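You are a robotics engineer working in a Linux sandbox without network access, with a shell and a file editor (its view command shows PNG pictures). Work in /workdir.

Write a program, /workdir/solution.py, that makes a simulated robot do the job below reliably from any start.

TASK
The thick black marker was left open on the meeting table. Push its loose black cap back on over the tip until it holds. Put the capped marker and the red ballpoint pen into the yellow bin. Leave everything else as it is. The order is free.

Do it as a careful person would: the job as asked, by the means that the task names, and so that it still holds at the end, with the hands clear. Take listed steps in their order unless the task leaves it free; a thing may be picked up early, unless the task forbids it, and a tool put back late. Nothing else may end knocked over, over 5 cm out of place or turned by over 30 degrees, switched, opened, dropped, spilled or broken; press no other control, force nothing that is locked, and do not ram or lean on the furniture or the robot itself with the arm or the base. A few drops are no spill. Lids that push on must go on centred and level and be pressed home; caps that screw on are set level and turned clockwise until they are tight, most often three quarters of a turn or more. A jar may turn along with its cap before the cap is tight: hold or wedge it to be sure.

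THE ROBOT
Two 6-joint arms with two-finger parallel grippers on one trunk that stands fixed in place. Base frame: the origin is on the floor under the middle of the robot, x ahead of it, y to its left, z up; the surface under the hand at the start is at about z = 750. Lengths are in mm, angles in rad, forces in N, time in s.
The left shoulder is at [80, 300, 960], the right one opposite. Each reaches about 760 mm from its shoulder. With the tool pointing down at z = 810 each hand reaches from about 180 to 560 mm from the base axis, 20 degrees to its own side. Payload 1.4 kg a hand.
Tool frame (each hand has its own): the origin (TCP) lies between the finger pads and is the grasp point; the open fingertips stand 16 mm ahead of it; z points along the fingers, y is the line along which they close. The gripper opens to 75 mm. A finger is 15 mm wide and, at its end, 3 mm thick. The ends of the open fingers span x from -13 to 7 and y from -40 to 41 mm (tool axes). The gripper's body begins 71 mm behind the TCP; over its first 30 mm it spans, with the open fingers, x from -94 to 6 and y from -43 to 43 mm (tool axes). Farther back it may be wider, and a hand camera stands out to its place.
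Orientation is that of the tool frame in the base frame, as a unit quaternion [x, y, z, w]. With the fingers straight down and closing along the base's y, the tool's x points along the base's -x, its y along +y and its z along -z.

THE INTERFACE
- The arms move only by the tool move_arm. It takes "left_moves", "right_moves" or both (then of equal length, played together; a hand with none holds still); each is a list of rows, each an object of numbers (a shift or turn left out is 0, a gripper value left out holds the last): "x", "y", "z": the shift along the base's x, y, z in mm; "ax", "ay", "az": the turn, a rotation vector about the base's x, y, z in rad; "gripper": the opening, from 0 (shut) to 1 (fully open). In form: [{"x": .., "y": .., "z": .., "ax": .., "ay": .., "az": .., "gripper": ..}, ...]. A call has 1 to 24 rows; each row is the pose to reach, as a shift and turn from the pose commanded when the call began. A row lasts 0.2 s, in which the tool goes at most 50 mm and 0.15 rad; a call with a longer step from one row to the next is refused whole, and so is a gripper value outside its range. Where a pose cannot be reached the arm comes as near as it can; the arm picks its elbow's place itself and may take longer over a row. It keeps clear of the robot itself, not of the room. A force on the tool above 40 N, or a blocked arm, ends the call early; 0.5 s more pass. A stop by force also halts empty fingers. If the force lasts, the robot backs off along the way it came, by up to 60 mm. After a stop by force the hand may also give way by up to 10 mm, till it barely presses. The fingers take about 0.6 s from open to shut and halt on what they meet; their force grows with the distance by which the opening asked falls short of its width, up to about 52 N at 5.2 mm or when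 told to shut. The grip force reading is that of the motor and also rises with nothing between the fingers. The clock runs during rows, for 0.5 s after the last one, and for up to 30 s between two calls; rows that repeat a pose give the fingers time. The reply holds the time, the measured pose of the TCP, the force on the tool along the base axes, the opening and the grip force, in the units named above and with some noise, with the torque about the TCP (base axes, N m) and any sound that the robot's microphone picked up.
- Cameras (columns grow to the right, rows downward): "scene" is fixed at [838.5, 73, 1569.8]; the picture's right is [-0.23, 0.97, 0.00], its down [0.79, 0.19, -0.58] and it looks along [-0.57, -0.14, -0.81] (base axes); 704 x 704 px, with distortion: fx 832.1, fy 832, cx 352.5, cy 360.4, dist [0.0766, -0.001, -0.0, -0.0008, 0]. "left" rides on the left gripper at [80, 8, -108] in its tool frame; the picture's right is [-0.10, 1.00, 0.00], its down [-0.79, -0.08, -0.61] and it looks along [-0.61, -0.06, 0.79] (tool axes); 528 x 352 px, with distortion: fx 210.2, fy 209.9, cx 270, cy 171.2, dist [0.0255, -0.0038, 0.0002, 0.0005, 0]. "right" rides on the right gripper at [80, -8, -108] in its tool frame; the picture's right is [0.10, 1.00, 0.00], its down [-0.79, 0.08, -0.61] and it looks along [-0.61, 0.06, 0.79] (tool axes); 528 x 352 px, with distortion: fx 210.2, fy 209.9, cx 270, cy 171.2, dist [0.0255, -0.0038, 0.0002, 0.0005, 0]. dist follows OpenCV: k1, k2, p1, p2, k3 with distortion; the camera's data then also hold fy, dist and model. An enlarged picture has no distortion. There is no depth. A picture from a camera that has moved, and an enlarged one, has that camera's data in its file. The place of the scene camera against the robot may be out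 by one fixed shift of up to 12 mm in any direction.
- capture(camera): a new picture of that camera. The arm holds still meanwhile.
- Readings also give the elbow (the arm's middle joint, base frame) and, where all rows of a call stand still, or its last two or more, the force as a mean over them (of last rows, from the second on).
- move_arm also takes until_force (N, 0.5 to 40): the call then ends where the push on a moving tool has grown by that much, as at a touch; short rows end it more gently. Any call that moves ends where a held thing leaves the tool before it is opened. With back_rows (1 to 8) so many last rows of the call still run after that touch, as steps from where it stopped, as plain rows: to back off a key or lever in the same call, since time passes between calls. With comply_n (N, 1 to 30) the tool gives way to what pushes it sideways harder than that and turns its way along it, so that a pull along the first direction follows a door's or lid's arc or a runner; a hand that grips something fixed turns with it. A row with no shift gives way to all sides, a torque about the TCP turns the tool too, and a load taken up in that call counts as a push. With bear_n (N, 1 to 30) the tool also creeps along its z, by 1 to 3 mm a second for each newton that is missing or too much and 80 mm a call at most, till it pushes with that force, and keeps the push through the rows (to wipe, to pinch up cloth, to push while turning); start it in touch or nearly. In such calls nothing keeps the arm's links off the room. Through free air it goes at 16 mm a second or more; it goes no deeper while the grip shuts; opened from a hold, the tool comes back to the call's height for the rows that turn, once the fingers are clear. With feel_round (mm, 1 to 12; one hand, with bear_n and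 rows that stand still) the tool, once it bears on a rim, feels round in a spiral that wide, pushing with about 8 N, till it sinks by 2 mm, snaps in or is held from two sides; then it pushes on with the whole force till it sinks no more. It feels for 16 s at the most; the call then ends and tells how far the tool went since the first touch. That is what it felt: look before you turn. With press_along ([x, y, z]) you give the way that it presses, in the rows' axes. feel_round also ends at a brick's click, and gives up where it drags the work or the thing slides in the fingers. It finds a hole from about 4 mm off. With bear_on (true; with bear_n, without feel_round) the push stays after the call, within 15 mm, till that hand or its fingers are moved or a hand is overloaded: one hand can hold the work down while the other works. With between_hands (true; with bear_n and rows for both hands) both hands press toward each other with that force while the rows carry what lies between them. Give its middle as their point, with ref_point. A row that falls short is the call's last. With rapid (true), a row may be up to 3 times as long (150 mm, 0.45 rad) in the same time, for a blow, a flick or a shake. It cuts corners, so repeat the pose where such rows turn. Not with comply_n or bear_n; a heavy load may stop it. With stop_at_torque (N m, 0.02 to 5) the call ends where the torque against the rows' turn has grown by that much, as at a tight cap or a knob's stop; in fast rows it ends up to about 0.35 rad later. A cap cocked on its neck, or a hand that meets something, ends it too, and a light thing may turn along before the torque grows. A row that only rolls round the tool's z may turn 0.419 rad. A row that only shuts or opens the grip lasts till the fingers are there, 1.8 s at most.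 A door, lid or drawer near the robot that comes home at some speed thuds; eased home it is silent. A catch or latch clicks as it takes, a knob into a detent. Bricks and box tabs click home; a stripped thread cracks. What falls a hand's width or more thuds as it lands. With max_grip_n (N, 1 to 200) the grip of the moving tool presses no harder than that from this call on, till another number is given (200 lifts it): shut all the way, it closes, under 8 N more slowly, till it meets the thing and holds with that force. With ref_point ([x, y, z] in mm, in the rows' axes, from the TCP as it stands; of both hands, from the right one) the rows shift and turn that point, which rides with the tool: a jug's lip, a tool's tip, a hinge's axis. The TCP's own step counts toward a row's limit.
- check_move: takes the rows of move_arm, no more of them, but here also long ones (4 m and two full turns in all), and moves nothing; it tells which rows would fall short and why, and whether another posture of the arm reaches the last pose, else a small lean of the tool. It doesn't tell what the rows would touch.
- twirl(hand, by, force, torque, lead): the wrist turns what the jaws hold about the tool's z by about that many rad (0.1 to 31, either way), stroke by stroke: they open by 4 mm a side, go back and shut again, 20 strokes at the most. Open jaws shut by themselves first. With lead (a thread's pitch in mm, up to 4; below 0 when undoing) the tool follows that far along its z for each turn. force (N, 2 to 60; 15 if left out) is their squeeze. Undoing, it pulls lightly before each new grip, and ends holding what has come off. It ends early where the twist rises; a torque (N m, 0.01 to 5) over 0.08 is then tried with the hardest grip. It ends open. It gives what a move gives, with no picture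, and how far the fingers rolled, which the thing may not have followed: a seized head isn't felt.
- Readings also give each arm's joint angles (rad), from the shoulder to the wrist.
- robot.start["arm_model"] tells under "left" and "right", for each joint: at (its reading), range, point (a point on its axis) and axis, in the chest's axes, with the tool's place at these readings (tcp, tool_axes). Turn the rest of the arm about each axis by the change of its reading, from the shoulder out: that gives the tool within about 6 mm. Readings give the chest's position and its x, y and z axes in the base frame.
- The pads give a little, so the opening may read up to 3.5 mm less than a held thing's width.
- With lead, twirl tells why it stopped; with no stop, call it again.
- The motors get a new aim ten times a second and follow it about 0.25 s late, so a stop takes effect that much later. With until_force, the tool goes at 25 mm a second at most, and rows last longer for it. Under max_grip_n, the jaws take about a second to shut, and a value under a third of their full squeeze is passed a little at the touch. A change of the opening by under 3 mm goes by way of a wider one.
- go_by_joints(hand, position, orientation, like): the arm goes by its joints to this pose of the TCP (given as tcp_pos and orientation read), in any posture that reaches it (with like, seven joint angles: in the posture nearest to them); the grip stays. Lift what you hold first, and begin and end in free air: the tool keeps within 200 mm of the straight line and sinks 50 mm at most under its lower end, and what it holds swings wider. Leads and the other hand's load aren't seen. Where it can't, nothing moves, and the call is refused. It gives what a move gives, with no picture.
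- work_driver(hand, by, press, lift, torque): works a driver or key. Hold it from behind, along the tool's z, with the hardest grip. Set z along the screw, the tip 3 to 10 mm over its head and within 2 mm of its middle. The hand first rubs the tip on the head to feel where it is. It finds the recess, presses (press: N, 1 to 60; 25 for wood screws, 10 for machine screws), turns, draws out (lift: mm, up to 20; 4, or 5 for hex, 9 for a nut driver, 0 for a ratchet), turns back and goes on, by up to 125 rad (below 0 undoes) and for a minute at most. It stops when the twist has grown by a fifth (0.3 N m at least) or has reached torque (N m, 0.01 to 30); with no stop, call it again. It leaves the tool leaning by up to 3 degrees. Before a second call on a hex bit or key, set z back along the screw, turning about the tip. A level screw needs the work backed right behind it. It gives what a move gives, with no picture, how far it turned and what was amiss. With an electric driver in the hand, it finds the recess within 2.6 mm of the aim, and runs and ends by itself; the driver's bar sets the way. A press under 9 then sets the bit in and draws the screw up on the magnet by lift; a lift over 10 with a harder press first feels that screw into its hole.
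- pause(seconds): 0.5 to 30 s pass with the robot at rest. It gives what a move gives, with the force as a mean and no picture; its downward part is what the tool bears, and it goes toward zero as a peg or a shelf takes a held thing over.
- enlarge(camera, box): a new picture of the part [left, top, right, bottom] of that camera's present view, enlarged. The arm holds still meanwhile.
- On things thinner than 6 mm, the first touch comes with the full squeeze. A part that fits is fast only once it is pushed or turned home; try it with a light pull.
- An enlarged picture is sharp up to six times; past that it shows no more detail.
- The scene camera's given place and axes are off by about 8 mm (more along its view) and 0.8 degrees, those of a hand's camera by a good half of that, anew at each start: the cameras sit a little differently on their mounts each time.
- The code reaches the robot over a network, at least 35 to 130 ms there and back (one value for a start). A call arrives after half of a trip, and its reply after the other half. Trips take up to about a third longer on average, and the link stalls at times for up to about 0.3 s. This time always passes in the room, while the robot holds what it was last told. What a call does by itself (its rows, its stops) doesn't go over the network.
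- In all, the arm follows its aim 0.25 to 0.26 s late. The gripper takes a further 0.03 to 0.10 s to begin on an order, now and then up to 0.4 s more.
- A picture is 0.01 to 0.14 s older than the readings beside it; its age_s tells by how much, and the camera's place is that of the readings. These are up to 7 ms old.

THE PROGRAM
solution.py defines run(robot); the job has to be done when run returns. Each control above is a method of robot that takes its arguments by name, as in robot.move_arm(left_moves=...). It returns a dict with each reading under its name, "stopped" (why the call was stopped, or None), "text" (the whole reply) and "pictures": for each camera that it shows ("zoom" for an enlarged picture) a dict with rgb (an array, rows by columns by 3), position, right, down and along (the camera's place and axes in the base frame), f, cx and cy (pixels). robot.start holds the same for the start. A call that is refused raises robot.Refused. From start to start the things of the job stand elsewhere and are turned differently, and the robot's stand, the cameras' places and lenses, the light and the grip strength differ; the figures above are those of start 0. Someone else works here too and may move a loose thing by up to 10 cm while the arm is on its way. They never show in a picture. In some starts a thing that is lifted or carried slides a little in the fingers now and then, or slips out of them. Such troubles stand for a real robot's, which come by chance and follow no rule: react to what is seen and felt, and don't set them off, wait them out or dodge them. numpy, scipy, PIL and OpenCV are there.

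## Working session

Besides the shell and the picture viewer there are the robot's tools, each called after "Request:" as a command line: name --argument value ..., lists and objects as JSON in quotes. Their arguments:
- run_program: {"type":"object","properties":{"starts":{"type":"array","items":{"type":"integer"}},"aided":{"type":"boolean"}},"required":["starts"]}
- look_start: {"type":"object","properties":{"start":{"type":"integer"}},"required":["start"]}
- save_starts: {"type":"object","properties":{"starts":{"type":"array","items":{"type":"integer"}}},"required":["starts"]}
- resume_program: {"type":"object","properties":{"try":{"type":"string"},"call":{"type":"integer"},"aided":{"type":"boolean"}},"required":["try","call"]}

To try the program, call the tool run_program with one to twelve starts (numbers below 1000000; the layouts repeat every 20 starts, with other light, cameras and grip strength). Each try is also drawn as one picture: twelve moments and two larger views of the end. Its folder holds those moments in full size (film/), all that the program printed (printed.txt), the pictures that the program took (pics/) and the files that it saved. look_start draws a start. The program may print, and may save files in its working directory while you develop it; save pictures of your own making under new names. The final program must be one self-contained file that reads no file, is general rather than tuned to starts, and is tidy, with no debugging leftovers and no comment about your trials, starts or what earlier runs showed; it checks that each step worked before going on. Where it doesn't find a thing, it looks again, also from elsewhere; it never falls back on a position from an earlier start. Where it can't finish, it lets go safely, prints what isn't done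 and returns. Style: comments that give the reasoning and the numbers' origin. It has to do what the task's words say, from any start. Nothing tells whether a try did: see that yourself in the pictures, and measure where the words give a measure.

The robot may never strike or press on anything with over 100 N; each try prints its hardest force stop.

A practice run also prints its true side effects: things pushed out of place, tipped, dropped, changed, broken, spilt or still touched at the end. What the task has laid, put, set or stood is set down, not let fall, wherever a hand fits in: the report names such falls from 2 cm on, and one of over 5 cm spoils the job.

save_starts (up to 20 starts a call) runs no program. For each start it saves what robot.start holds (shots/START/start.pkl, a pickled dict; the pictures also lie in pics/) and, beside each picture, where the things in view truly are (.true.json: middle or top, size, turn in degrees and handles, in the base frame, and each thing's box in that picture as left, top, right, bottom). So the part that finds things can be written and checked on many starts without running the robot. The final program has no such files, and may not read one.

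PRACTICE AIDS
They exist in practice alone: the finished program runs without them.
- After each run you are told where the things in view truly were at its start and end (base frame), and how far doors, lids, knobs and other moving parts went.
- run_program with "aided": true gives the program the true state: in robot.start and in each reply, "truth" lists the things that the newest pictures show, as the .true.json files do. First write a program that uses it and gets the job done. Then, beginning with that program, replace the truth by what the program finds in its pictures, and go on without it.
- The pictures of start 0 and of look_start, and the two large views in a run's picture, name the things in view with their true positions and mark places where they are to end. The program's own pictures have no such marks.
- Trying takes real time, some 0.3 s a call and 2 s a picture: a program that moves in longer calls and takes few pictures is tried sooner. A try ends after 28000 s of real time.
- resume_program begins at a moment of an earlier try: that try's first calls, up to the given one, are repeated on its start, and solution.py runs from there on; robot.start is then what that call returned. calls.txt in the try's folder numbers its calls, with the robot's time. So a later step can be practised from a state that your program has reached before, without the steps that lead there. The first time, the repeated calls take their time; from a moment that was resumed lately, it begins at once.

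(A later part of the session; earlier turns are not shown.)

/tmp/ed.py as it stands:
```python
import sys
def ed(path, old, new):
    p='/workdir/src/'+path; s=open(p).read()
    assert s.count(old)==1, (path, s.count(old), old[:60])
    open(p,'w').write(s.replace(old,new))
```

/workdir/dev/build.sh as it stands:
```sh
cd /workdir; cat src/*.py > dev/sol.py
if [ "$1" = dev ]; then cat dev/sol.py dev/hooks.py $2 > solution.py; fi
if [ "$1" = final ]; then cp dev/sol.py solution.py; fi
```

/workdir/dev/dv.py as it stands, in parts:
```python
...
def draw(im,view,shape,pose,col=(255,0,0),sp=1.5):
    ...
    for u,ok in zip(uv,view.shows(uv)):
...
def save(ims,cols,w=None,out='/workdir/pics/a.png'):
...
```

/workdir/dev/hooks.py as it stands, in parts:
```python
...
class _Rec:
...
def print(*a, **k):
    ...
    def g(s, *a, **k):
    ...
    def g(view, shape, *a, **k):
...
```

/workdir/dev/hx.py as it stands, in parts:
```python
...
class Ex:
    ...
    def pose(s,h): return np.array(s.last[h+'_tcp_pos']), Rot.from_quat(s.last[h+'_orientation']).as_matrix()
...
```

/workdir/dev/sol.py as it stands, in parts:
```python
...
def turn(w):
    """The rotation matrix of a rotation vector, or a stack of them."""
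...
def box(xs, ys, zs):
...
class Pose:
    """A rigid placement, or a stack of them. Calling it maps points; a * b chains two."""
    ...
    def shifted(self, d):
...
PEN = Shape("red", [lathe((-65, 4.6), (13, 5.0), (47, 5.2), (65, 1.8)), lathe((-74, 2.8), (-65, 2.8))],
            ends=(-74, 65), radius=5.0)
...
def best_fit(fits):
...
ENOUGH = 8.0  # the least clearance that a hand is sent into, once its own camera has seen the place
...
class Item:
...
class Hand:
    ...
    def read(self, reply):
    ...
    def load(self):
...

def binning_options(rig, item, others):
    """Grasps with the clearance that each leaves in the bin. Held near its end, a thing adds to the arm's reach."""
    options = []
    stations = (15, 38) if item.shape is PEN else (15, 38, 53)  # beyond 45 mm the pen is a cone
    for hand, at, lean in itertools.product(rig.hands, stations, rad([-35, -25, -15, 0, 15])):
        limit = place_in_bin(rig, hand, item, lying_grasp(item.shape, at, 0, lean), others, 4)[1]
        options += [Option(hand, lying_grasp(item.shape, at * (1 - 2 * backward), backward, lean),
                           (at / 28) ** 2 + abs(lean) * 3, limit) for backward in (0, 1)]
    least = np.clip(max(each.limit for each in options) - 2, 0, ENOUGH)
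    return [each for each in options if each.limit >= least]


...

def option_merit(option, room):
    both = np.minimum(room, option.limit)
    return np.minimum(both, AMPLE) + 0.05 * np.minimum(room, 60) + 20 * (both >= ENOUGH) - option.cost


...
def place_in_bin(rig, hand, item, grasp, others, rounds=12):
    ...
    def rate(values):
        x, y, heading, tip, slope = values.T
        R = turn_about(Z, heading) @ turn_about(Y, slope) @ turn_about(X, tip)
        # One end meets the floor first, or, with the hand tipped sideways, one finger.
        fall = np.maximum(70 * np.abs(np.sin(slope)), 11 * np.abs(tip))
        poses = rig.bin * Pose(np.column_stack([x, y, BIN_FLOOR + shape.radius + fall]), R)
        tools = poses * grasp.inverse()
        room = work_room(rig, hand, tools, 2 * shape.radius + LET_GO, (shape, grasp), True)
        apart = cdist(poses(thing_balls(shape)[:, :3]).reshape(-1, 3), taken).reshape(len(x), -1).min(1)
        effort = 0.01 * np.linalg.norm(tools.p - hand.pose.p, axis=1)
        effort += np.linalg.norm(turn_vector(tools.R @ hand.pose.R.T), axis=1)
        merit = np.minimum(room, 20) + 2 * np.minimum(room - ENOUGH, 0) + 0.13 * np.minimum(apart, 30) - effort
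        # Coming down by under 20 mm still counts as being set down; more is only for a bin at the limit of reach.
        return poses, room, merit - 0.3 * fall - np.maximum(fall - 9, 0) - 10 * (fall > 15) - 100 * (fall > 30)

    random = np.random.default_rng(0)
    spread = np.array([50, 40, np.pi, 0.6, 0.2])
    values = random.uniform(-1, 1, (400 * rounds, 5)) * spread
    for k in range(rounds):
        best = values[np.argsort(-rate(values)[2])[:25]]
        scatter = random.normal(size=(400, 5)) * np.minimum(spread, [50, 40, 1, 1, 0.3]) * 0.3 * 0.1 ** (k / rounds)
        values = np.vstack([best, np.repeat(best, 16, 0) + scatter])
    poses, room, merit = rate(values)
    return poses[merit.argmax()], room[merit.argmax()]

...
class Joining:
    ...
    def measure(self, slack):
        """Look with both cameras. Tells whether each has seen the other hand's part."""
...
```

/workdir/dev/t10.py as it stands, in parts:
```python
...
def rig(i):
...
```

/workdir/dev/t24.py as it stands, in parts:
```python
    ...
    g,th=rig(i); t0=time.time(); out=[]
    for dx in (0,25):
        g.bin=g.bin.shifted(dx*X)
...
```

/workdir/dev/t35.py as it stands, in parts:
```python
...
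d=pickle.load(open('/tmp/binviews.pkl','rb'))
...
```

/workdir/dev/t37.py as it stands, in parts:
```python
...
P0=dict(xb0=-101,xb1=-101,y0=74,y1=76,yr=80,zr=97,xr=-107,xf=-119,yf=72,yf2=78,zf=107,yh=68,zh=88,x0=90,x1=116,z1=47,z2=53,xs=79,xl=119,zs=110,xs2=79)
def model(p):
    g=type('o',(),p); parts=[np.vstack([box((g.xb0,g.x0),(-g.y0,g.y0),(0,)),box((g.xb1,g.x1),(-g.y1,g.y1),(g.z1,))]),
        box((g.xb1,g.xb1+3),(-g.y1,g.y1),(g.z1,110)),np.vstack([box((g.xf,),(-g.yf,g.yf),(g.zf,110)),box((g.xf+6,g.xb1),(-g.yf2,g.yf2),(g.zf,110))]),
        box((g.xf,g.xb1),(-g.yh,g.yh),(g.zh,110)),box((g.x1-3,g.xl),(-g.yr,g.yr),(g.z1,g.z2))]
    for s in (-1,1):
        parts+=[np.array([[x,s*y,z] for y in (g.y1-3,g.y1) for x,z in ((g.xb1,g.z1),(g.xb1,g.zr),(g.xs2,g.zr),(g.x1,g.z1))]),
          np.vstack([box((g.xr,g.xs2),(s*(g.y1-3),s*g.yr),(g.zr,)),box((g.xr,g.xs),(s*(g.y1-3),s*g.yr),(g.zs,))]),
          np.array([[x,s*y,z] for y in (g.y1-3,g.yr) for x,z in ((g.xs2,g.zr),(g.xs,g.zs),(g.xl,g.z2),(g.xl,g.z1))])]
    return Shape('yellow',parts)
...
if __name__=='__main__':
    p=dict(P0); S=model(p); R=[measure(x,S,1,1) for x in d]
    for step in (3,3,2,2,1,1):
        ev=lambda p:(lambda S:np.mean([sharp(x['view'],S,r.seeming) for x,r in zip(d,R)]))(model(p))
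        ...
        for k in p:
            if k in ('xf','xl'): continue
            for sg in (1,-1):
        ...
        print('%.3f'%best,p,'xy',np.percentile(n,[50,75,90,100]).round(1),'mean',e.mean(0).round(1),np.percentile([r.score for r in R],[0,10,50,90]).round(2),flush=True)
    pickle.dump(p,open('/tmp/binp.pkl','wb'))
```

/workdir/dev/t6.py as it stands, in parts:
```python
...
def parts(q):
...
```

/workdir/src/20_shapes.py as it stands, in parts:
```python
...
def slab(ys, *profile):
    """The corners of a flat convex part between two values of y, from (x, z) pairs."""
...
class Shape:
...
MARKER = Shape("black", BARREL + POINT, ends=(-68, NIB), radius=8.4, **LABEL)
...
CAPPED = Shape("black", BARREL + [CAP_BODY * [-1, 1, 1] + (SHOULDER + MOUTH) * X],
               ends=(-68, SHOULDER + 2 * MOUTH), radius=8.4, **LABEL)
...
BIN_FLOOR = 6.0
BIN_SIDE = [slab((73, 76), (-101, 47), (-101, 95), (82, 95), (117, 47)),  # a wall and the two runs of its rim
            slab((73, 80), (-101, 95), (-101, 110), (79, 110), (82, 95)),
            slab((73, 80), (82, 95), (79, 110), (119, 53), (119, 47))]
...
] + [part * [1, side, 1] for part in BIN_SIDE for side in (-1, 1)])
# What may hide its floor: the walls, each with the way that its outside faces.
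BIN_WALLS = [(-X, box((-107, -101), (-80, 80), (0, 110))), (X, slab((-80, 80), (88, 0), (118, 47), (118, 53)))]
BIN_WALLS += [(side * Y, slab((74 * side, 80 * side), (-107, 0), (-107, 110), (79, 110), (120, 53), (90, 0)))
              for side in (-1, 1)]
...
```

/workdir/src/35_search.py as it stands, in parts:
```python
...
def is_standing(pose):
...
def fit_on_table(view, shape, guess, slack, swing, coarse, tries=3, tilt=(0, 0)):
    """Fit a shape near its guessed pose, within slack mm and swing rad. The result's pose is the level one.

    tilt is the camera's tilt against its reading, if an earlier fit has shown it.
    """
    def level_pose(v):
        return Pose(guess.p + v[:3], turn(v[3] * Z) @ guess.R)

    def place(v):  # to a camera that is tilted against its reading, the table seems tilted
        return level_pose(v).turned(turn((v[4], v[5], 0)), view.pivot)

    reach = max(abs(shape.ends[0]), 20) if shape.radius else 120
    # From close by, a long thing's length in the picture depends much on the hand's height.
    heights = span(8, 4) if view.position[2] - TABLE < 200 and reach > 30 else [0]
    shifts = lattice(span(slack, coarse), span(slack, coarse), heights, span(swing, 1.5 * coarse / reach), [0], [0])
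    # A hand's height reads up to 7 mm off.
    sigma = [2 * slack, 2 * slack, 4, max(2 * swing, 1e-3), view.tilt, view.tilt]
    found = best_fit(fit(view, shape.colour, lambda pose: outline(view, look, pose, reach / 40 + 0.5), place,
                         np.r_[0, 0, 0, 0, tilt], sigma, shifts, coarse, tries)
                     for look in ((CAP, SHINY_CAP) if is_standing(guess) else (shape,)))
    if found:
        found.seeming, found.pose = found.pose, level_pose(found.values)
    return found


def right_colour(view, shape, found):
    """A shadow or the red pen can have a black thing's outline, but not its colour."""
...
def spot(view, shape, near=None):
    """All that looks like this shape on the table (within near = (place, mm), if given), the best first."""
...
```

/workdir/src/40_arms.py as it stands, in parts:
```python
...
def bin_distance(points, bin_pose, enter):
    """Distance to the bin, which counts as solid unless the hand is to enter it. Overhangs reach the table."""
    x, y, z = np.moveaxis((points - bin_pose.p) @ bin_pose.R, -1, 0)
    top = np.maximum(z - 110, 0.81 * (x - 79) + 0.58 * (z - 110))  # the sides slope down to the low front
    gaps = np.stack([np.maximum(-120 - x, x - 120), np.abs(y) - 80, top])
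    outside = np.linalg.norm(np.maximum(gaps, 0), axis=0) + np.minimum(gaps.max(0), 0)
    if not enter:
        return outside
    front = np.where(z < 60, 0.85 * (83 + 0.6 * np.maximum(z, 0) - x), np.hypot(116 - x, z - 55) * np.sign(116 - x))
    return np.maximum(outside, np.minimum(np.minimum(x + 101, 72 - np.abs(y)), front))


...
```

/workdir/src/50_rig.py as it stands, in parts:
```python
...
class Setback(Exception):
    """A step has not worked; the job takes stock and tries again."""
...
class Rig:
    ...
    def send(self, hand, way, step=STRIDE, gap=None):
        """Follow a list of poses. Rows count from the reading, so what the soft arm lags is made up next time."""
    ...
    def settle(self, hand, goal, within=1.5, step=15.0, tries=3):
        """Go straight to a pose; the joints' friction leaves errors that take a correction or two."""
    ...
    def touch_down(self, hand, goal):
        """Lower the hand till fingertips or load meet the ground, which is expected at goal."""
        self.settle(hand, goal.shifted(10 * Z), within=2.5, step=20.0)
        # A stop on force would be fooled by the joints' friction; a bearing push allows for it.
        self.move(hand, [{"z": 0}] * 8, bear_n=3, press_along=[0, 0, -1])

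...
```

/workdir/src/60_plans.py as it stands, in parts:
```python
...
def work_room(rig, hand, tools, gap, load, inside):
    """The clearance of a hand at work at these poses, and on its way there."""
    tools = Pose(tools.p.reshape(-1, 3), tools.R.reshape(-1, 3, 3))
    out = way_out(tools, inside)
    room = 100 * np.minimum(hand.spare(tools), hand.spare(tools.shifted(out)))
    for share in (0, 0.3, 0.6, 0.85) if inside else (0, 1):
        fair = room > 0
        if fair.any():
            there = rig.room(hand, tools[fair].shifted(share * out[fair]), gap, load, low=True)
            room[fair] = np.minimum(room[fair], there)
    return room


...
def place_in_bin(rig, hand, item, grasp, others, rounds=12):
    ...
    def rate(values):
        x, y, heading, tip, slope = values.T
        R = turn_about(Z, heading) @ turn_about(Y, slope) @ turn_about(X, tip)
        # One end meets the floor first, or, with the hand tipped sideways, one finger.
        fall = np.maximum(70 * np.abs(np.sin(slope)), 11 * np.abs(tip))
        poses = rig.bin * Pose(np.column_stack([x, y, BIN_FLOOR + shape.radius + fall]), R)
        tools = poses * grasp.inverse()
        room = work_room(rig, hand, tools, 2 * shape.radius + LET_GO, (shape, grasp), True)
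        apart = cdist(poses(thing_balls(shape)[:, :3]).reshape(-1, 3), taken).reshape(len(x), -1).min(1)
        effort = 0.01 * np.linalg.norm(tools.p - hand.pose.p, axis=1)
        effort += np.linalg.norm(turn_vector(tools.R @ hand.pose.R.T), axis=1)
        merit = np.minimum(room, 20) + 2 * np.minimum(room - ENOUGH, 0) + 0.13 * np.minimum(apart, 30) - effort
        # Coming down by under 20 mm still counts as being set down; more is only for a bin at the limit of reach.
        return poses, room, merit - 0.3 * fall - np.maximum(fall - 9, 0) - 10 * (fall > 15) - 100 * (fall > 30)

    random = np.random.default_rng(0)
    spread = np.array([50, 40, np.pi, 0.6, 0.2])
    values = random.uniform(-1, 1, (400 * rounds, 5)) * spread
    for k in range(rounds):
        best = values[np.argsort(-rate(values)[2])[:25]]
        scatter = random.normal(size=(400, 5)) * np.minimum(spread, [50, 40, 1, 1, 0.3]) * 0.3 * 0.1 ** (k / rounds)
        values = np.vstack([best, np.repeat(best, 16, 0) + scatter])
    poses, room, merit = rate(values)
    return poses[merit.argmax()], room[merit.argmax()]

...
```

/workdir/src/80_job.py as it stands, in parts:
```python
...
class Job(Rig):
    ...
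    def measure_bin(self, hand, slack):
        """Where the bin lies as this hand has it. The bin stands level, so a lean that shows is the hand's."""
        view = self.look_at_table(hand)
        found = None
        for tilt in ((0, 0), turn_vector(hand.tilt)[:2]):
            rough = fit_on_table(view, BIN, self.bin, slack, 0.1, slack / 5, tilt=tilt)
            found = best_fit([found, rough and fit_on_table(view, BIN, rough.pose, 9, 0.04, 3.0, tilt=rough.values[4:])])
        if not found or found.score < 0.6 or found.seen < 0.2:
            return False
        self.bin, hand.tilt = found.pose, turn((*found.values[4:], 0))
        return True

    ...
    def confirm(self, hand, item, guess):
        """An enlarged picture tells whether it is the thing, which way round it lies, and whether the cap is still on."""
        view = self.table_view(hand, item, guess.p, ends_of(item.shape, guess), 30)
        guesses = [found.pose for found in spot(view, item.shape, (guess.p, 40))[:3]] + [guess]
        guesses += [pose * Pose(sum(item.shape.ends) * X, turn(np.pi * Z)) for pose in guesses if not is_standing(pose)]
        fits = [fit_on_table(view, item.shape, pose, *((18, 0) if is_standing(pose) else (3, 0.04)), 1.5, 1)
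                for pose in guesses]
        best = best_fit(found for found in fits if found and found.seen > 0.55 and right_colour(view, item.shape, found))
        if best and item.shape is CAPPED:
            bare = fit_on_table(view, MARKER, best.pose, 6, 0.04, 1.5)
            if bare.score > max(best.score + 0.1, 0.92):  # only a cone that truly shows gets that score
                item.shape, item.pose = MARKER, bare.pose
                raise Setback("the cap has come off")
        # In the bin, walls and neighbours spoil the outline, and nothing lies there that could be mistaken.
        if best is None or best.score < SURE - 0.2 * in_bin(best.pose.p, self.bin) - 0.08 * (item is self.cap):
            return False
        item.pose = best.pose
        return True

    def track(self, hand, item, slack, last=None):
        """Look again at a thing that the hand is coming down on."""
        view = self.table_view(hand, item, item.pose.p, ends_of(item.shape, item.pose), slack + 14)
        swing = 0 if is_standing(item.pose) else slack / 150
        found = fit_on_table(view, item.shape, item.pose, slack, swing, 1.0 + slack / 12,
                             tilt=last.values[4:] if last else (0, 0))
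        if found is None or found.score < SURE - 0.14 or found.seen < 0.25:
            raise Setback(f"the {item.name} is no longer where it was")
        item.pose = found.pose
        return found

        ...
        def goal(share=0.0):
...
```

View /workdir/pics/a.png

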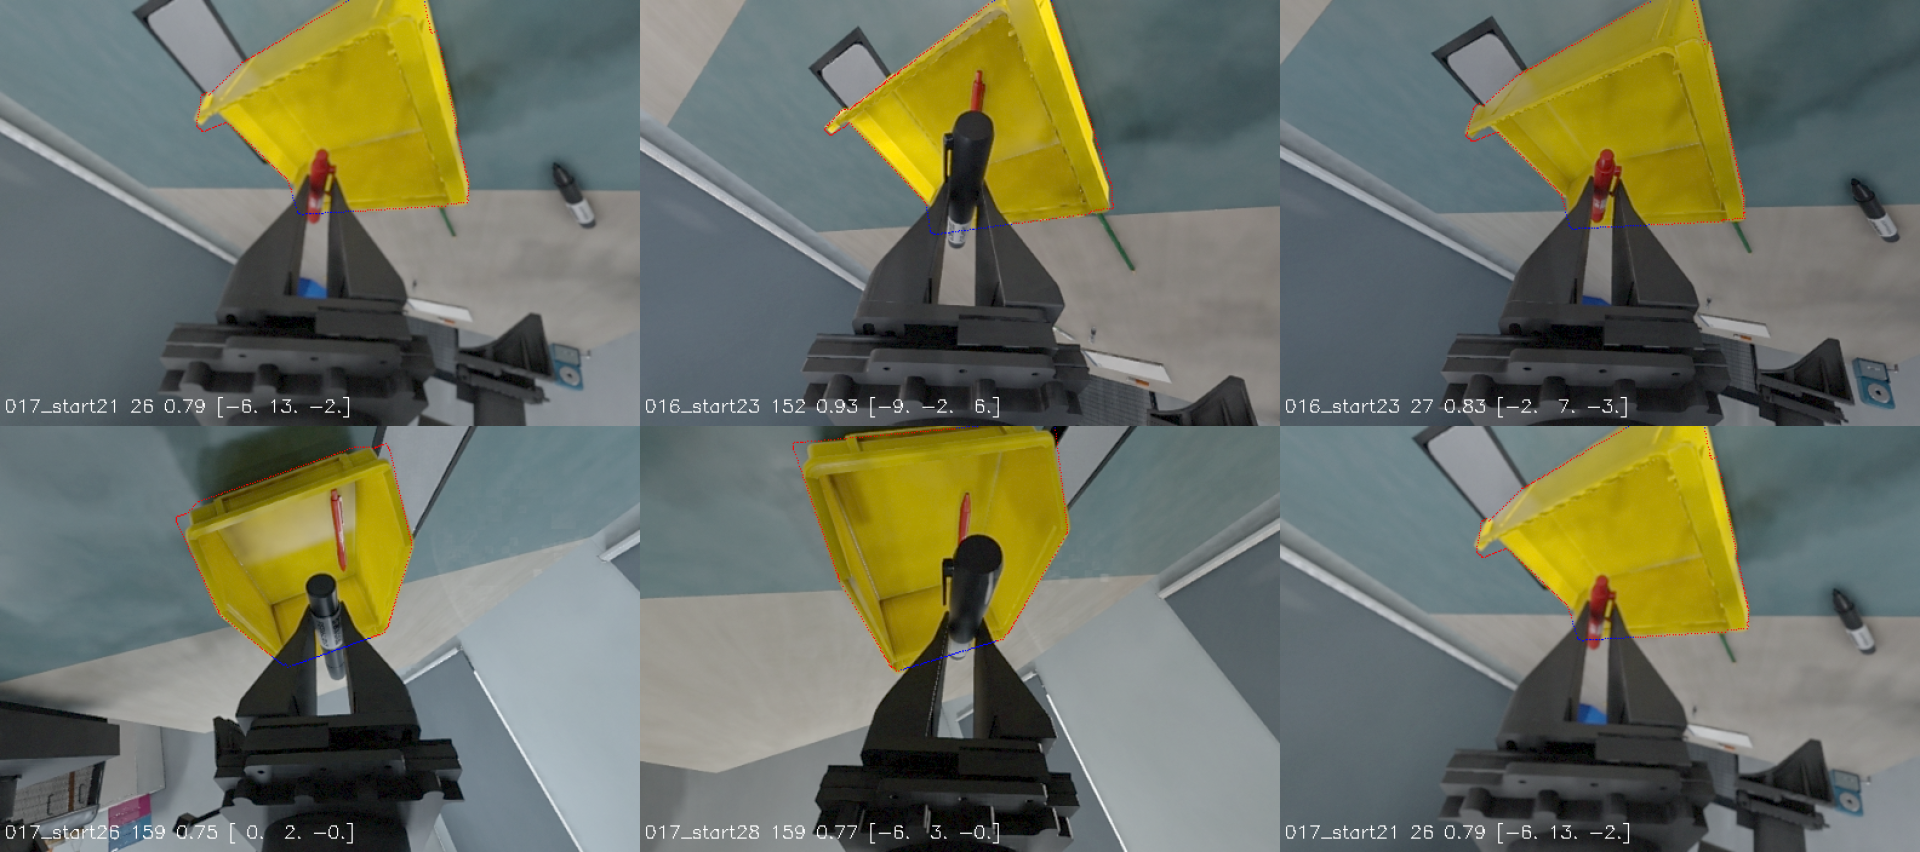

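```bash
cd /workdir/dev && python3 - <<'EOF'
s=open('t37.py').read()
s=s.replace("p=dict(P0);","p=pickle.load(open('/tmp/binp.pkl','rb')); p.update(xl=113,x1=110,yl=52,zl0=25,zl1=45,xl0=108,xl1=119,xs2=79);")
s=s.replace("    for s in (-1,1):\n","    parts.append(np.vstack([box((g.xl0-10,g.xl0),(-g.yl,g.yl),(g.zl0,)),box((g.xl1-10,g.xl1),(-g.yl,g.yl),(g.zl1,))]))\n    for s in (-1,1):\n")
s=s.replace("if k in ('xf','xl')","if k in ('xf',)").replace("(3,3,2,2,1,1)","(4,3,3,2,2,1,1)").replace("open('/tmp/binp.pkl','wb')","open('/tmp/binp2.pkl','wb')")
s+='''
    R=[measure(x,S,1,0) for x in d]; e=np.array([r.pose.p-x['true'] for r,x in zip(R,d)]); n=np.linalg.norm(e[:,:2],axis=1); print('xy',np.percentile(n,[50,75,90,100]).round(1))
    ims=[]
    for k in list(np.argsort(-n)[:3])+list(np.argsort([r.score for r in R])[:3]):
        im=G(d[k]['view'].rgb); draw(im,d[k]['view'],S,R[k].seeming,sp=3); cv2.putText(im,'%s %d %.2f %s'%(d[k]['run'],d[k]['n'],R[k].score,e[k].round()),(3,340),0,.5,(255,255,255)); ims.append(im)
    save(ims,3,640)
'''
open('t39.py','w').write(s)
EOF
python3 t39.py | tail -3
```

```text
0.753 {'xb0': -101, 'xb1': -101, 'y0': 74, 'y1': 76, 'yr': 80, 'zr': 95, 'xr': -102, 'xf': -119, 'yf': 75, 'yf2': 78, 'zf': 107, 'yh': 67, 'zh': 94, 'x0': 90, 'x1': 112, 'z1': 49, 'z2': 60, 'xs': 79, 'xl': 113, 'zs': 110, 'xs2': 82, 'yl': 52, 'zl0': 25, 'zl1': 45, 'xl0': 108, 'xl1': 119} xy [ 3.1  4.5  6.1 15.5] mean [-1.3  1.6 -0.3] [0.82 0.86 0.96 0.98]
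0.754 {'xb0': -101, 'xb1': -101, 'y0': 74, 'y1': 76, 'yr': 80, 'zr': 95, 'xr': -102, 'xf': -119, 'yf': 75, 'yf2': 78, 'zf': 108, 'yh': 67, 'zh': 93, 'x0': 90, 'x1': 112, 'z1': 49, 'z2': 61, 'xs': 79, 'xl': 113, 'zs': 110, 'xs2': 81, 'yl': 52, 'zl0': 25, 'zl1': 45, 'xl0': 108, 'xl1': 119} xy [ 3.1  4.5  5.9 15.7] mean [-1.2  1.6 -0.3] [0.82 0.85 0.96 0.98]
xy [ 3.2  4.3  7.1 14.7]
```

View /workdir/pics/a.png

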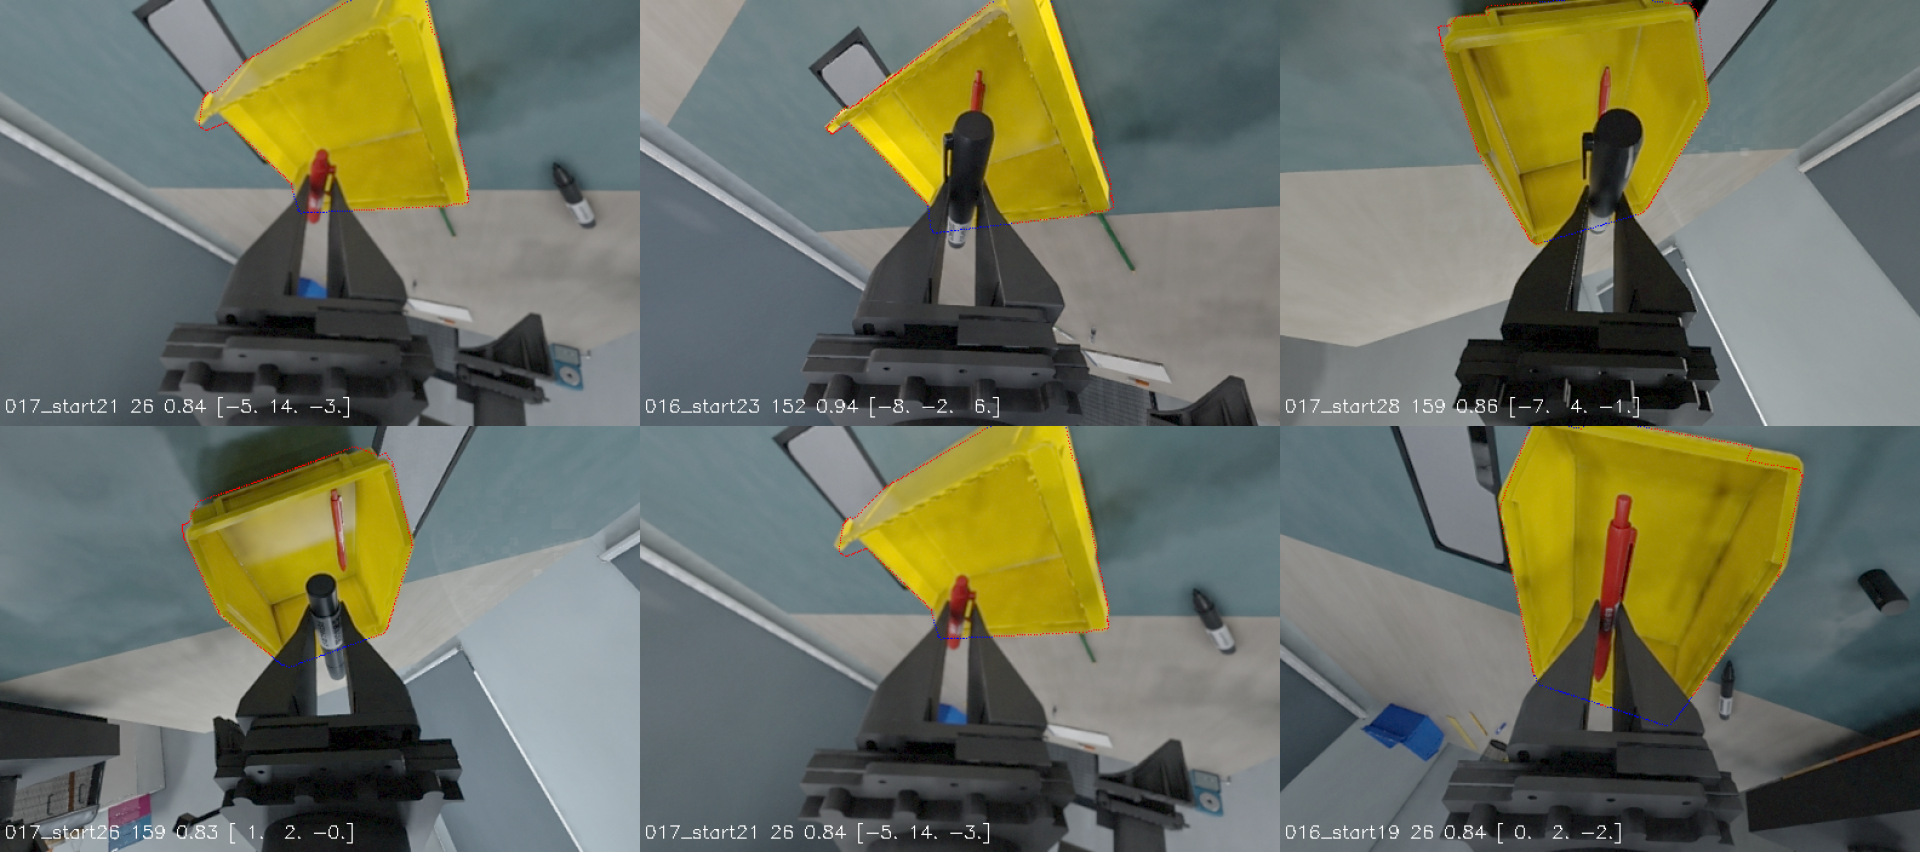

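```bash
cd /workdir && cat > /tmp/e1.py <<'EOF'
import sys,re; sys.path.insert(0,'/tmp')
from ed import ed
s=open('/workdir/src/20_shapes.py').read()
a=s.index('BIN_SIDE = '); b=s.index('# What may hide its floor')
s=s[:a]+'''BIN_SIDE = [slab((73, 76), (-101, 49), (-101, 95), (81, 95), (112, 49)),  # a wall and the two runs of its rim
            slab((73, 80), (-102, 95), (-102, 110), (79, 110), (81, 95)),
            slab((73, 80), (81, 95), (79, 110), (113, 60), (113, 49))]
BIN = Shape("yellow", [
    np.vstack([box((-101, 90), (-74, 74), (0,)), box((-101, 112), (-76, 76), (49,))]),  # up to the front's height
    box((109, 113), (-80, 80), (49, 60)), slab((-52, 52), (98, 25), (108, 25), (119, 45), (109, 45)),  # lip and label
    box((-101, -98), (-76, 76), (49, 110)),  # the back wall, then the hook on it
    box((-118, -101), (-77, 77), (107, 110)), box((-119, -101), (-67, 67), (93, 110)),
] + [part * [1, side, 1] for part in BIN_SIDE for side in (-1, 1)])
'''+s[b:]
s=s.replace("slab((-80, 80), (88, 0), (118, 47), (118, 53))","slab((-80, 80), (88, 0), (115, 47), (113, 60))").replace("(79, 110), (120, 53), (90, 0))","(79, 110), (113, 60), (90, 0))")
open('/workdir/src/20_shapes.py','w').write(s)
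ed('40_arms.py','''np.where(z < 60, 0.85 * (83 + 0.6 * np.maximum(z, 0) - x), np.hypot(116 - x, z - 55) * np.sign(116 - x))''',
 '''np.where(z < 58, 0.9 * (84 + 0.47 * np.maximum(z, 0) - x), np.hypot(111 - x, z - 58) * np.sign(111 - x))''')
ed('80_job.py','''        guesses = [found.pose for found in spot(view, item.shape, (guess.p, 40))[:3]] + [guess]
        guesses += [pose * Pose(sum(item.shape.ends) * X, turn(np.pi * Z)) for pose in guesses if not is_standing(pose)]
        fits = [fit_on_table(view, item.shape, pose, *((18, 0) if is_standing(pose) else (3, 0.04)), 1.5, 1)
                for pose in guesses]
        best = best_fit(found for found in fits if found and found.seen > 0.55 and right_colour(view, item.shape, found))
        if best and item.shape is CAPPED:
            bare = fit_on_table(view, MARKER, best.pose, 6, 0.04, 1.5)
            if bare.score > max(best.score + 0.1, 0.92):  # only a cone that truly shows gets that score
''','''        guesses = [(found.pose, found.tilt) for found in spot(view, item.shape, (guess.p, 40))[:3]] + [(guess, (0, 0))]
        end_for_end = Pose(sum(item.shape.ends) * X, turn(np.pi * Z))
        guesses += [(pose * end_for_end, tilt) for pose, tilt in guesses if not is_standing(pose)]
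        fits = [fit_on_table(view, item.shape, pose, *((18, 0) if is_standing(pose) else (3, 0.04)), 1.5, 1, tilt)
                for pose, tilt in guesses]
        fits = [found for found in fits if found and found.seen > 0.55 and right_colour(view, item.shape, found)]
        # In doubt the cap stands: fingers that take it so pass over a lying one, but would crush down on a standing one.
        best = max(fits, key=lambda found: found.score + 0.05 * is_standing(found.pose), default=None)
        if best and item.shape is CAPPED:
            bare = fit_on_table(view, MARKER, best.pose, 6, 0.04, 1.5, tilt=best.tilt)
            if bare.seen > 0.9 and bare.score > max(best.score + 0.1, 0.92):  # the cone must truly show
''')
ed('35_search.py','''        found.seeming, found.pose = found.pose, level_pose(found.values)
''','''        found.seeming, found.pose, found.tilt = found.pose, level_pose(found.values), found.values[4:]
''')
s=open('/workdir/src/80_job.py').read()
s=s.replace('rough.values[4:]','rough.tilt').replace('found.values[4:]','found.tilt').replace('last.values[4:]','last.tilt')
open('/workdir/src/80_job.py','w').write(s)
ed('50_rig.py','''        self.settle(hand, goal.shifted(10 * Z), within=2.5, step=20.0)
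''','''        above, pushed = goal.shifted(10 * Z), 0.0
        for _ in range(3):
            before = hand.pose.p[2]
            self.settle(hand, above, within=2.5, step=20.0, tries=1)
            short = hand.pose.p[2] - above.p[2]
            pushed += short
            if short > 10 and before - hand.pose.p[2] < 4:  # no headway, 20 mm over the ground
                self.send(hand, [hand.pose.shifted((pushed + 10) * Z)], 15.0)
                raise Setback(f"the {hand.name} hand meets something on its way down")
''')
EOF
python3 /tmp/e1.py; bash dev/build.sh; cd dev; (python3 t24.py 0 > /tmp/o0.txt 2>&1 & python3 t24.py 1 > /tmp/o1.txt 2>&1; wait); sort -n /tmp/o0.txt /tmp/o1.txt
```

```text
0 r at 15 ln-14 lim 19 room 19 fall  7 | r at 38 ln-25 lim 20 room 19 fall  1 | r at 14 ln-25 lim 18 room 17 fall  4 | r at 38 ln-35 lim 18 room 19 fall  4 19s
1 r at 37 ln-14 lim 10 room  9 fall  4 | r at 52 ln-25 lim  9 room 10 fall  8 | r at 38 ln 14 lim  8 room  7 fall  5 | r at 38 ln-35 lim  6 room  6 fall 14 12s
2 r at 38 ln  0 lim 20 room 20 fall  4 | r at 15 ln  0 lim 18 room 18 fall  4 | r at 37 ln-14 lim 19 room 20 fall 10 | r at 15 ln-14 lim 16 room 18 fall  8 17s
3 r at 38 ln-25 lim 13 room 11 fall  8 | r at 52 ln-25 lim 10 room 11 fall  6 | r at 38 ln-25 lim  8 room  9 fall  8 | r at 52 ln-25 lim  8 room  7 fall  4 12s
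4 r at 14 ln-25 lim 19 room 20 fall  2 | r at 15 ln 14 lim 19 room 20 fall  3 | r at 14 ln-25 lim 18 room 18 fall  3 | r at 14 ln-35 lim 17 room 18 fall  6 15s
5 r at 37 ln-14 lim 15 room 16 fall  9 | r at 38 ln  0 lim 12 room 12 fall  5 | r at 38 ln-25 lim 10 room 10 fall  9 | r at 38 ln-25 lim 10 room  8 fall  9 12s
6 r at 15 ln  0 lim 15 room 15 fall  4 | l at 38 ln-35 lim 18 room 18 fall  3 | r at 37 ln-14 lim 12 room 13 fall  8 | l at 52 ln-25 lim 15 room 16 fall  5 15s
7 r at 37 ln-14 lim 17 room 16 fall  9 | r at 53 ln  0 lim 14 room 15 fall  4 | r at 37 ln-14 lim 16 room 14 fall  7 | r at 53 ln  0 lim 11 room 12 fall  5 17s
8 r at 15 ln-14 lim 16 room 16 fall  4 | r at 14 ln-25 lim 16 room 16 fall  6 | r at 38 ln-25 lim 12 room 12 fall  8 | r at 15 ln-14 lim  9 room 11 fall  8 12s
9 r at 14 ln-35 lim 22 room 20 fall  4 | r at 15 ln  0 lim 18 room 19 fall  8 | r at 15 ln-14 lim 20 room 20 fall  2 | r at 15 ln  0 lim 19 room 19 fall  8 20s
10 r at 38 ln-25 lim 15 room 12 fall  8 | l at 53 ln-14 lim 13 room 14 fall  6 | r at 37 ln-14 lim 14 room 12 fall  6 | r at 38 ln-14 lim  8 room  8 fall  4 15s
11 r at 37 ln-14 lim 19 room 17 fall  9 | r at 53 ln  0 lim 16 room 17 fall  3 | r at 37 ln-14 lim 17 room 15 fall  8 | r at 53 ln-14 lim 16 room 16 fall  7 17s
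12 r at 38 ln  0 lim 19 room 18 fall  3 | r at 53 ln  0 lim 18 room 19 fall  2 | r at 37 ln-14 lim 19 room 17 fall  9 | r at 15 ln-14 lim 15 room 12 fall  7 10s
13 r at 15 ln  0 lim 20 room 19 fall  6 | r at 15 ln  0 lim 19 room 19 fall  5 | r at 15 ln  0 lim 19 room 20 fall  8 | r at 15 ln 14 lim 18 room 19 fall  2 12s
14 r at 37 ln-14 lim 18 room 16 fall  8 | r at 53 ln  0 lim 16 room 15 fall  8 | r at 37 ln-14 lim 16 room 14 fall  7 | r at 38 ln  0 lim 10 room 11 fall  3 10s
15 r at 37 ln-14 lim 17 room 15 fall  8 | r at 53 ln  0 lim 15 room 15 fall  9 | r at 37 ln-14 lim 15 room 13 fall  5 | r at 52 ln-25 lim 13 room 14 fall  8 13s
16 r at 14 ln-25 lim 20 room 20 fall  2 | r at 15 ln  0 lim 18 room 19 fall  7 | r at 38 ln-35 lim 20 room 18 fall  2 | r at 15 ln 14 lim 16 room 17 fall  3 12s
17 r at 14 ln-25 lim 20 room 20 fall  2 | l at 14 ln-35 lim 21 room 20 fall  6 | r at 14 ln-25 lim 20 room 20 fall  2 | r at 15 ln-14 lim 19 room 19 fall  8 19s
18 r at 37 ln-14 lim 17 room 16 fall  8 | r at 53 ln  0 lim 14 room 15 fall  4 | r at 37 ln-14 lim 15 room 13 fall  6 | r at 53 ln  0 lim 11 room 12 fall  7 15s
19 r at 14 ln-25 lim 21 room 20 fall  2 | l at 15 ln  0 lim 18 room 19 fall  5 | r at 14 ln-25 lim 20 room 20 fall  2 | r at 14 ln-35 lim 20 room 19 fall  5 20s
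```

```bash
cd /workdir/dev && cat > t40.py <<'EOF'
import sys,re,time
src=open('sol.py').read()
old="merit - 0.3 * fall - np.maximum(fall - 9, 0) - 10 * (fall > 15) - 100 * (fall > 30)"
assert old in src
import t10, numpy as np
variants={'now':old,'14':"merit - 0.2 * fall - np.maximum(fall - 14, 0) - 10 * (fall > 17) - 100 * (fall > 30)",'35':"merit - 0.1 * fall - 100 * (fall > 35)"}
for i in ([1,10],[3,5])[int(sys.argv[1])]:
  for name,v in variants.items():
    G={}; exec(src.replace(old,v).replace("0.6, 0.2])","0.6, %s])"%(0.5 if name=='35' else 0.24)),G); out=[]
    for f in ('Item','Pose','Option'): pass
    for dx in (0,25,50):
        g,th=t10.rig(i); g.bin=g.bin.shifted(dx*t10.X); cd=t10.Item('cd',t10.CAPPED)
        G.update(PEN=t10.PEN,Pose=t10.Pose)
        ops=G['binning_options'](g,cd,[]); o=max(ops,key=lambda o:G['option_merit'](o,40),default=None)
        if o is None: out.append('NONE'); continue
        P,r=G['place_in_bin'](g,o.hand,cd,o.grasp,[]); out.append('%s lim%3d room%5.1f fall%3d'%(o.hand.name[0],o.limit,r,P.p[2]-750-6-8.4))
    print(i,name,' | '.join(out),flush=True)
EOF
(python3 t40.py 0 > /tmp/o0.txt 2>&1 & python3 t40.py 1 > /tmp/o1.txt 2>&1; wait); cat /tmp/o0.txt /tmp/o1.txt
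```

```text
1 now r lim 10 room 10.3 fall  6 | r lim  6 room  9.5 fall 12 | r lim  4 room -0.0 fall  1
1 14 r lim 10 room 10.9 fall 16 | r lim 10 room 10.4 fall 13 | r lim  4 room  5.6 fall 14
1 35 r lim 16 room 16.9 fall 21 | r lim 10 room 12.8 fall 19 | r lim  8 room 10.3 fall 24
10 now r lim 15 room 15.1 fall  5 | r lim  9 room 10.4 fall  6 | r lim  8 room  9.4 fall  5
10 14 r lim 15 room 16.0 fall 12 | r lim 12 room 13.1 fall  8 | l lim 10 room 10.9 fall 16
10 35 r lim 19 room 20.1 fall 23 | r lim 19 room 19.8 fall 27 | r lim 15 room 16.1 fall 19
3 now r lim  9 room 10.1 fall  4 | r lim  8 room 10.1 fall 11 | r lim  5 room  2.9 fall  5
3 14 r lim 13 room 12.1 fall 13 | r lim 10 room 11.0 fall 16 | r lim  6 room  8.5 fall 15
3 35 r lim 16 room 18.3 fall 21 | r lim 14 room 14.7 fall 19 | r lim 10 room 11.2 fall 23
5 now r lim 13 room 13.8 fall  8 | r lim 10 room -0.1 fall  0 | r lim  6 room -0.0 fall  0
5 14 r lim 15 room 15.1 fall  7 | r lim 10 room 10.8 fall 16 | r lim  7 room  6.1 fall 14
5 35 r lim 19 room 20.2 fall 29 | r lim 13 room 15.0 fall 29 | r lim  8 room 11.2 fall 33
```

```bash
cd /workdir && cat > /tmp/e1.py <<'EOF'
import sys,re; sys.path.insert(0,'/tmp')
from ed import ed
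ed('60_plans.py','''        fair = room > 0
''','''        fair = room > -12  # what is hopeless needs no closer look
''')
ed('60_plans.py','''        merit = np.minimum(room, 20) + 2 * np.minimum(room - ENOUGH, 0) + 0.13 * np.minimum(apart, 30) - effort
''','''        merit = np.minimum(room, 20) + 2 * np.minimum(room - ENOUGH - 2, 0) + 0.15 * np.minimum(apart, 30) - effort
''')
ed('60_plans.py','''merit - 0.3 * fall - np.maximum(fall - 9, 0) - 10 * (fall > 15) - 100 * (fall > 30)''','''merit - 0.25 * fall - 0.8 * np.maximum(fall - 12, 0) - 100 * (fall > 30)''')
ed('60_plans.py','''np.array([50, 40, np.pi, 0.6, 0.2])''','''np.array([50, 40, np.pi, 0.6, 0.3])''')
EOF
python3 /tmp/e1.py; bash dev/build.sh; cd dev; sed -i 's/for dx in (0,25)/for dx in (0,45)/' t24.py; (python3 t24.py 0 > /tmp/o0.txt 2>&1 & python3 t24.py 1 > /tmp/o1.txt 2>&1; wait); sort -n /tmp/o0.txt /tmp/o1.txt
```

```text
0 r at 15 ln-14 lim 20 room 19 fall  9 | r at 38 ln-35 lim 20 room 20 fall  6 | r at 38 ln-35 lim 18 room 17 fall  3 | r at 38 ln-35 lim 15 room 14 fall  2 21s
1 r at 14 ln-35 lim 13 room  9 fall 17 | r at 14 ln-35 lim 10 room  7 fall 15 | r at 38 ln-35 lim  8 room  8 fall 15 | r at 38 ln-35 lim  6 room  6 fall 14 18s
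2 r at 15 ln-14 lim 19 room 19 fall  6 | r at 15 ln-14 lim 19 room 19 fall 10 | r at 15 ln-14 lim 16 room 16 fall 11 | r at 38 ln-35 lim 17 room 13 fall 18 19s
3 r at 14 ln-35 lim 13 room  9 fall 17 | r at 38 ln-35 lim 16 room 17 fall 20 | r at 38 ln-25 lim  9 room  5 fall 10 | r at 52 ln-35 lim  8 room  9 fall 17 18s
4 r at 14 ln-25 lim 20 room 20 fall  2 | r at 15 ln  0 lim 19 room 19 fall  8 | r at 38 ln-35 lim 17 room 18 fall 10 | r at 38 ln-35 lim 16 room 14 fall  3 19s
5 r at 37 ln-14 lim 16 room 16 fall 10 | r at 14 ln-25 lim 12 room  9 fall 13 | r at 38 ln-35 lim  9 room  9 fall 16 | r at 38 ln-35 lim  8 room  9 fall 16 18s
6 r at 37 ln-14 lim 19 room 19 fall 11 | r at 15 ln-14 lim 16 room 17 fall 10 | r at 14 ln-25 lim  9 room 10 fall 18 | l at 38 ln-25 lim 13 room 10 fall 11 25s
7 r at 37 ln-14 lim 18 room 18 fall 11 | r at 14 ln-35 lim 16 room 16 fall 24 | r at 14 ln-35 lim 13 room  9 fall 16 | r at 38 ln-35 lim 13 room 15 fall 19 19s
8 r at 37 ln-14 lim 18 room 19 fall  9 | r at 14 ln-25 lim 16 room 18 fall 11 | r at 15 ln-14 lim  8 room  7 fall 13 | r at 14 ln-35 lim  9 room  9 fall 17 18s
9 r at 14 ln-25 lim 20 room 20 fall  2 | r at 15 ln  0 lim 19 room 19 fall 10 | r at 14 ln-25 lim 20 room 20 fall  2 | r at 14 ln-35 lim 19 room 20 fall  6 20s
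10 r at 14 ln-35 lim 15 room 10 fall 16 | r at 38 ln-35 lim 18 room 19 fall 21 | r at 38 ln-25 lim 12 room  9 fall 10 | r at 38 ln-35 lim 14 room 11 fall 17 19s
11 r at 37 ln-14 lim 20 room 19 fall 11 | l at 38 ln-35 lim 18 room 20 fall 21 | r at 37 ln-14 lim 16 room 14 fall  9 | l at 38 ln-35 lim 14 room 15 fall 19 19s
12 r at 15 ln-14 lim 20 room 20 fall 13 | r at 15 ln-14 lim 18 room 18 fall 13 | r at 14 ln-35 lim 16 room 16 fall 23 | r at 38 ln-35 lim 15 room 15 fall 19 19s
13 r at 15 ln  0 lim 20 room 20 fall  6 | r at 15 ln  0 lim 18 room 19 fall  7 | r at 14 ln-35 lim 18 room 17 fall  4 | r at 15 ln-14 lim 16 room 14 fall  4 19s
14 r at 37 ln-14 lim 18 room 18 fall 11 | r at 38 ln-35 lim 20 room 19 fall 21 | r at 14 ln-35 lim 13 room  9 fall 17 | r at 38 ln-35 lim 16 room 17 fall 20 17s
15 r at 14 ln-35 lim 20 room 19 fall 25 | r at 14 ln-35 lim 17 room 13 fall 22 | r at 14 ln-35 lim 13 room 10 fall 17 | r at 52 ln-35 lim 16 room 17 fall 20 18s
16 r at 14 ln-25 lim 20 room 19 fall  2 | r at 15 ln  0 lim 19 room 19 fall  8 | r at 38 ln-35 lim 16 room 17 fall 11 | r at 38 ln-35 lim 15 room 14 fall  4 16s
17 r at 15 ln-14 lim 20 room 19 fall  2 | l at 15 ln  0 lim 19 room 19 fall  9 | r at 15 ln-14 lim 20 room 20 fall  9 | l at 15 ln-14 lim 19 room 19 fall  2 19s
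18 r at 14 ln-35 lim 18 room 19 fall 25 | r at 38 ln-35 lim 18 room 18 fall 20 | r at 14 ln-35 lim 13 room  9 fall 16 | r at 38 ln-35 lim 15 room 14 fall 18 15s
19 r at 15 ln-14 lim 20 room 20 fall  2 | r at 14 ln-35 lim 21 room 20 fall  6 | r at 15 ln-14 lim 19 room 18 fall  6 | l at 14 ln-25 lim 19 room 15 fall 17 18s
```

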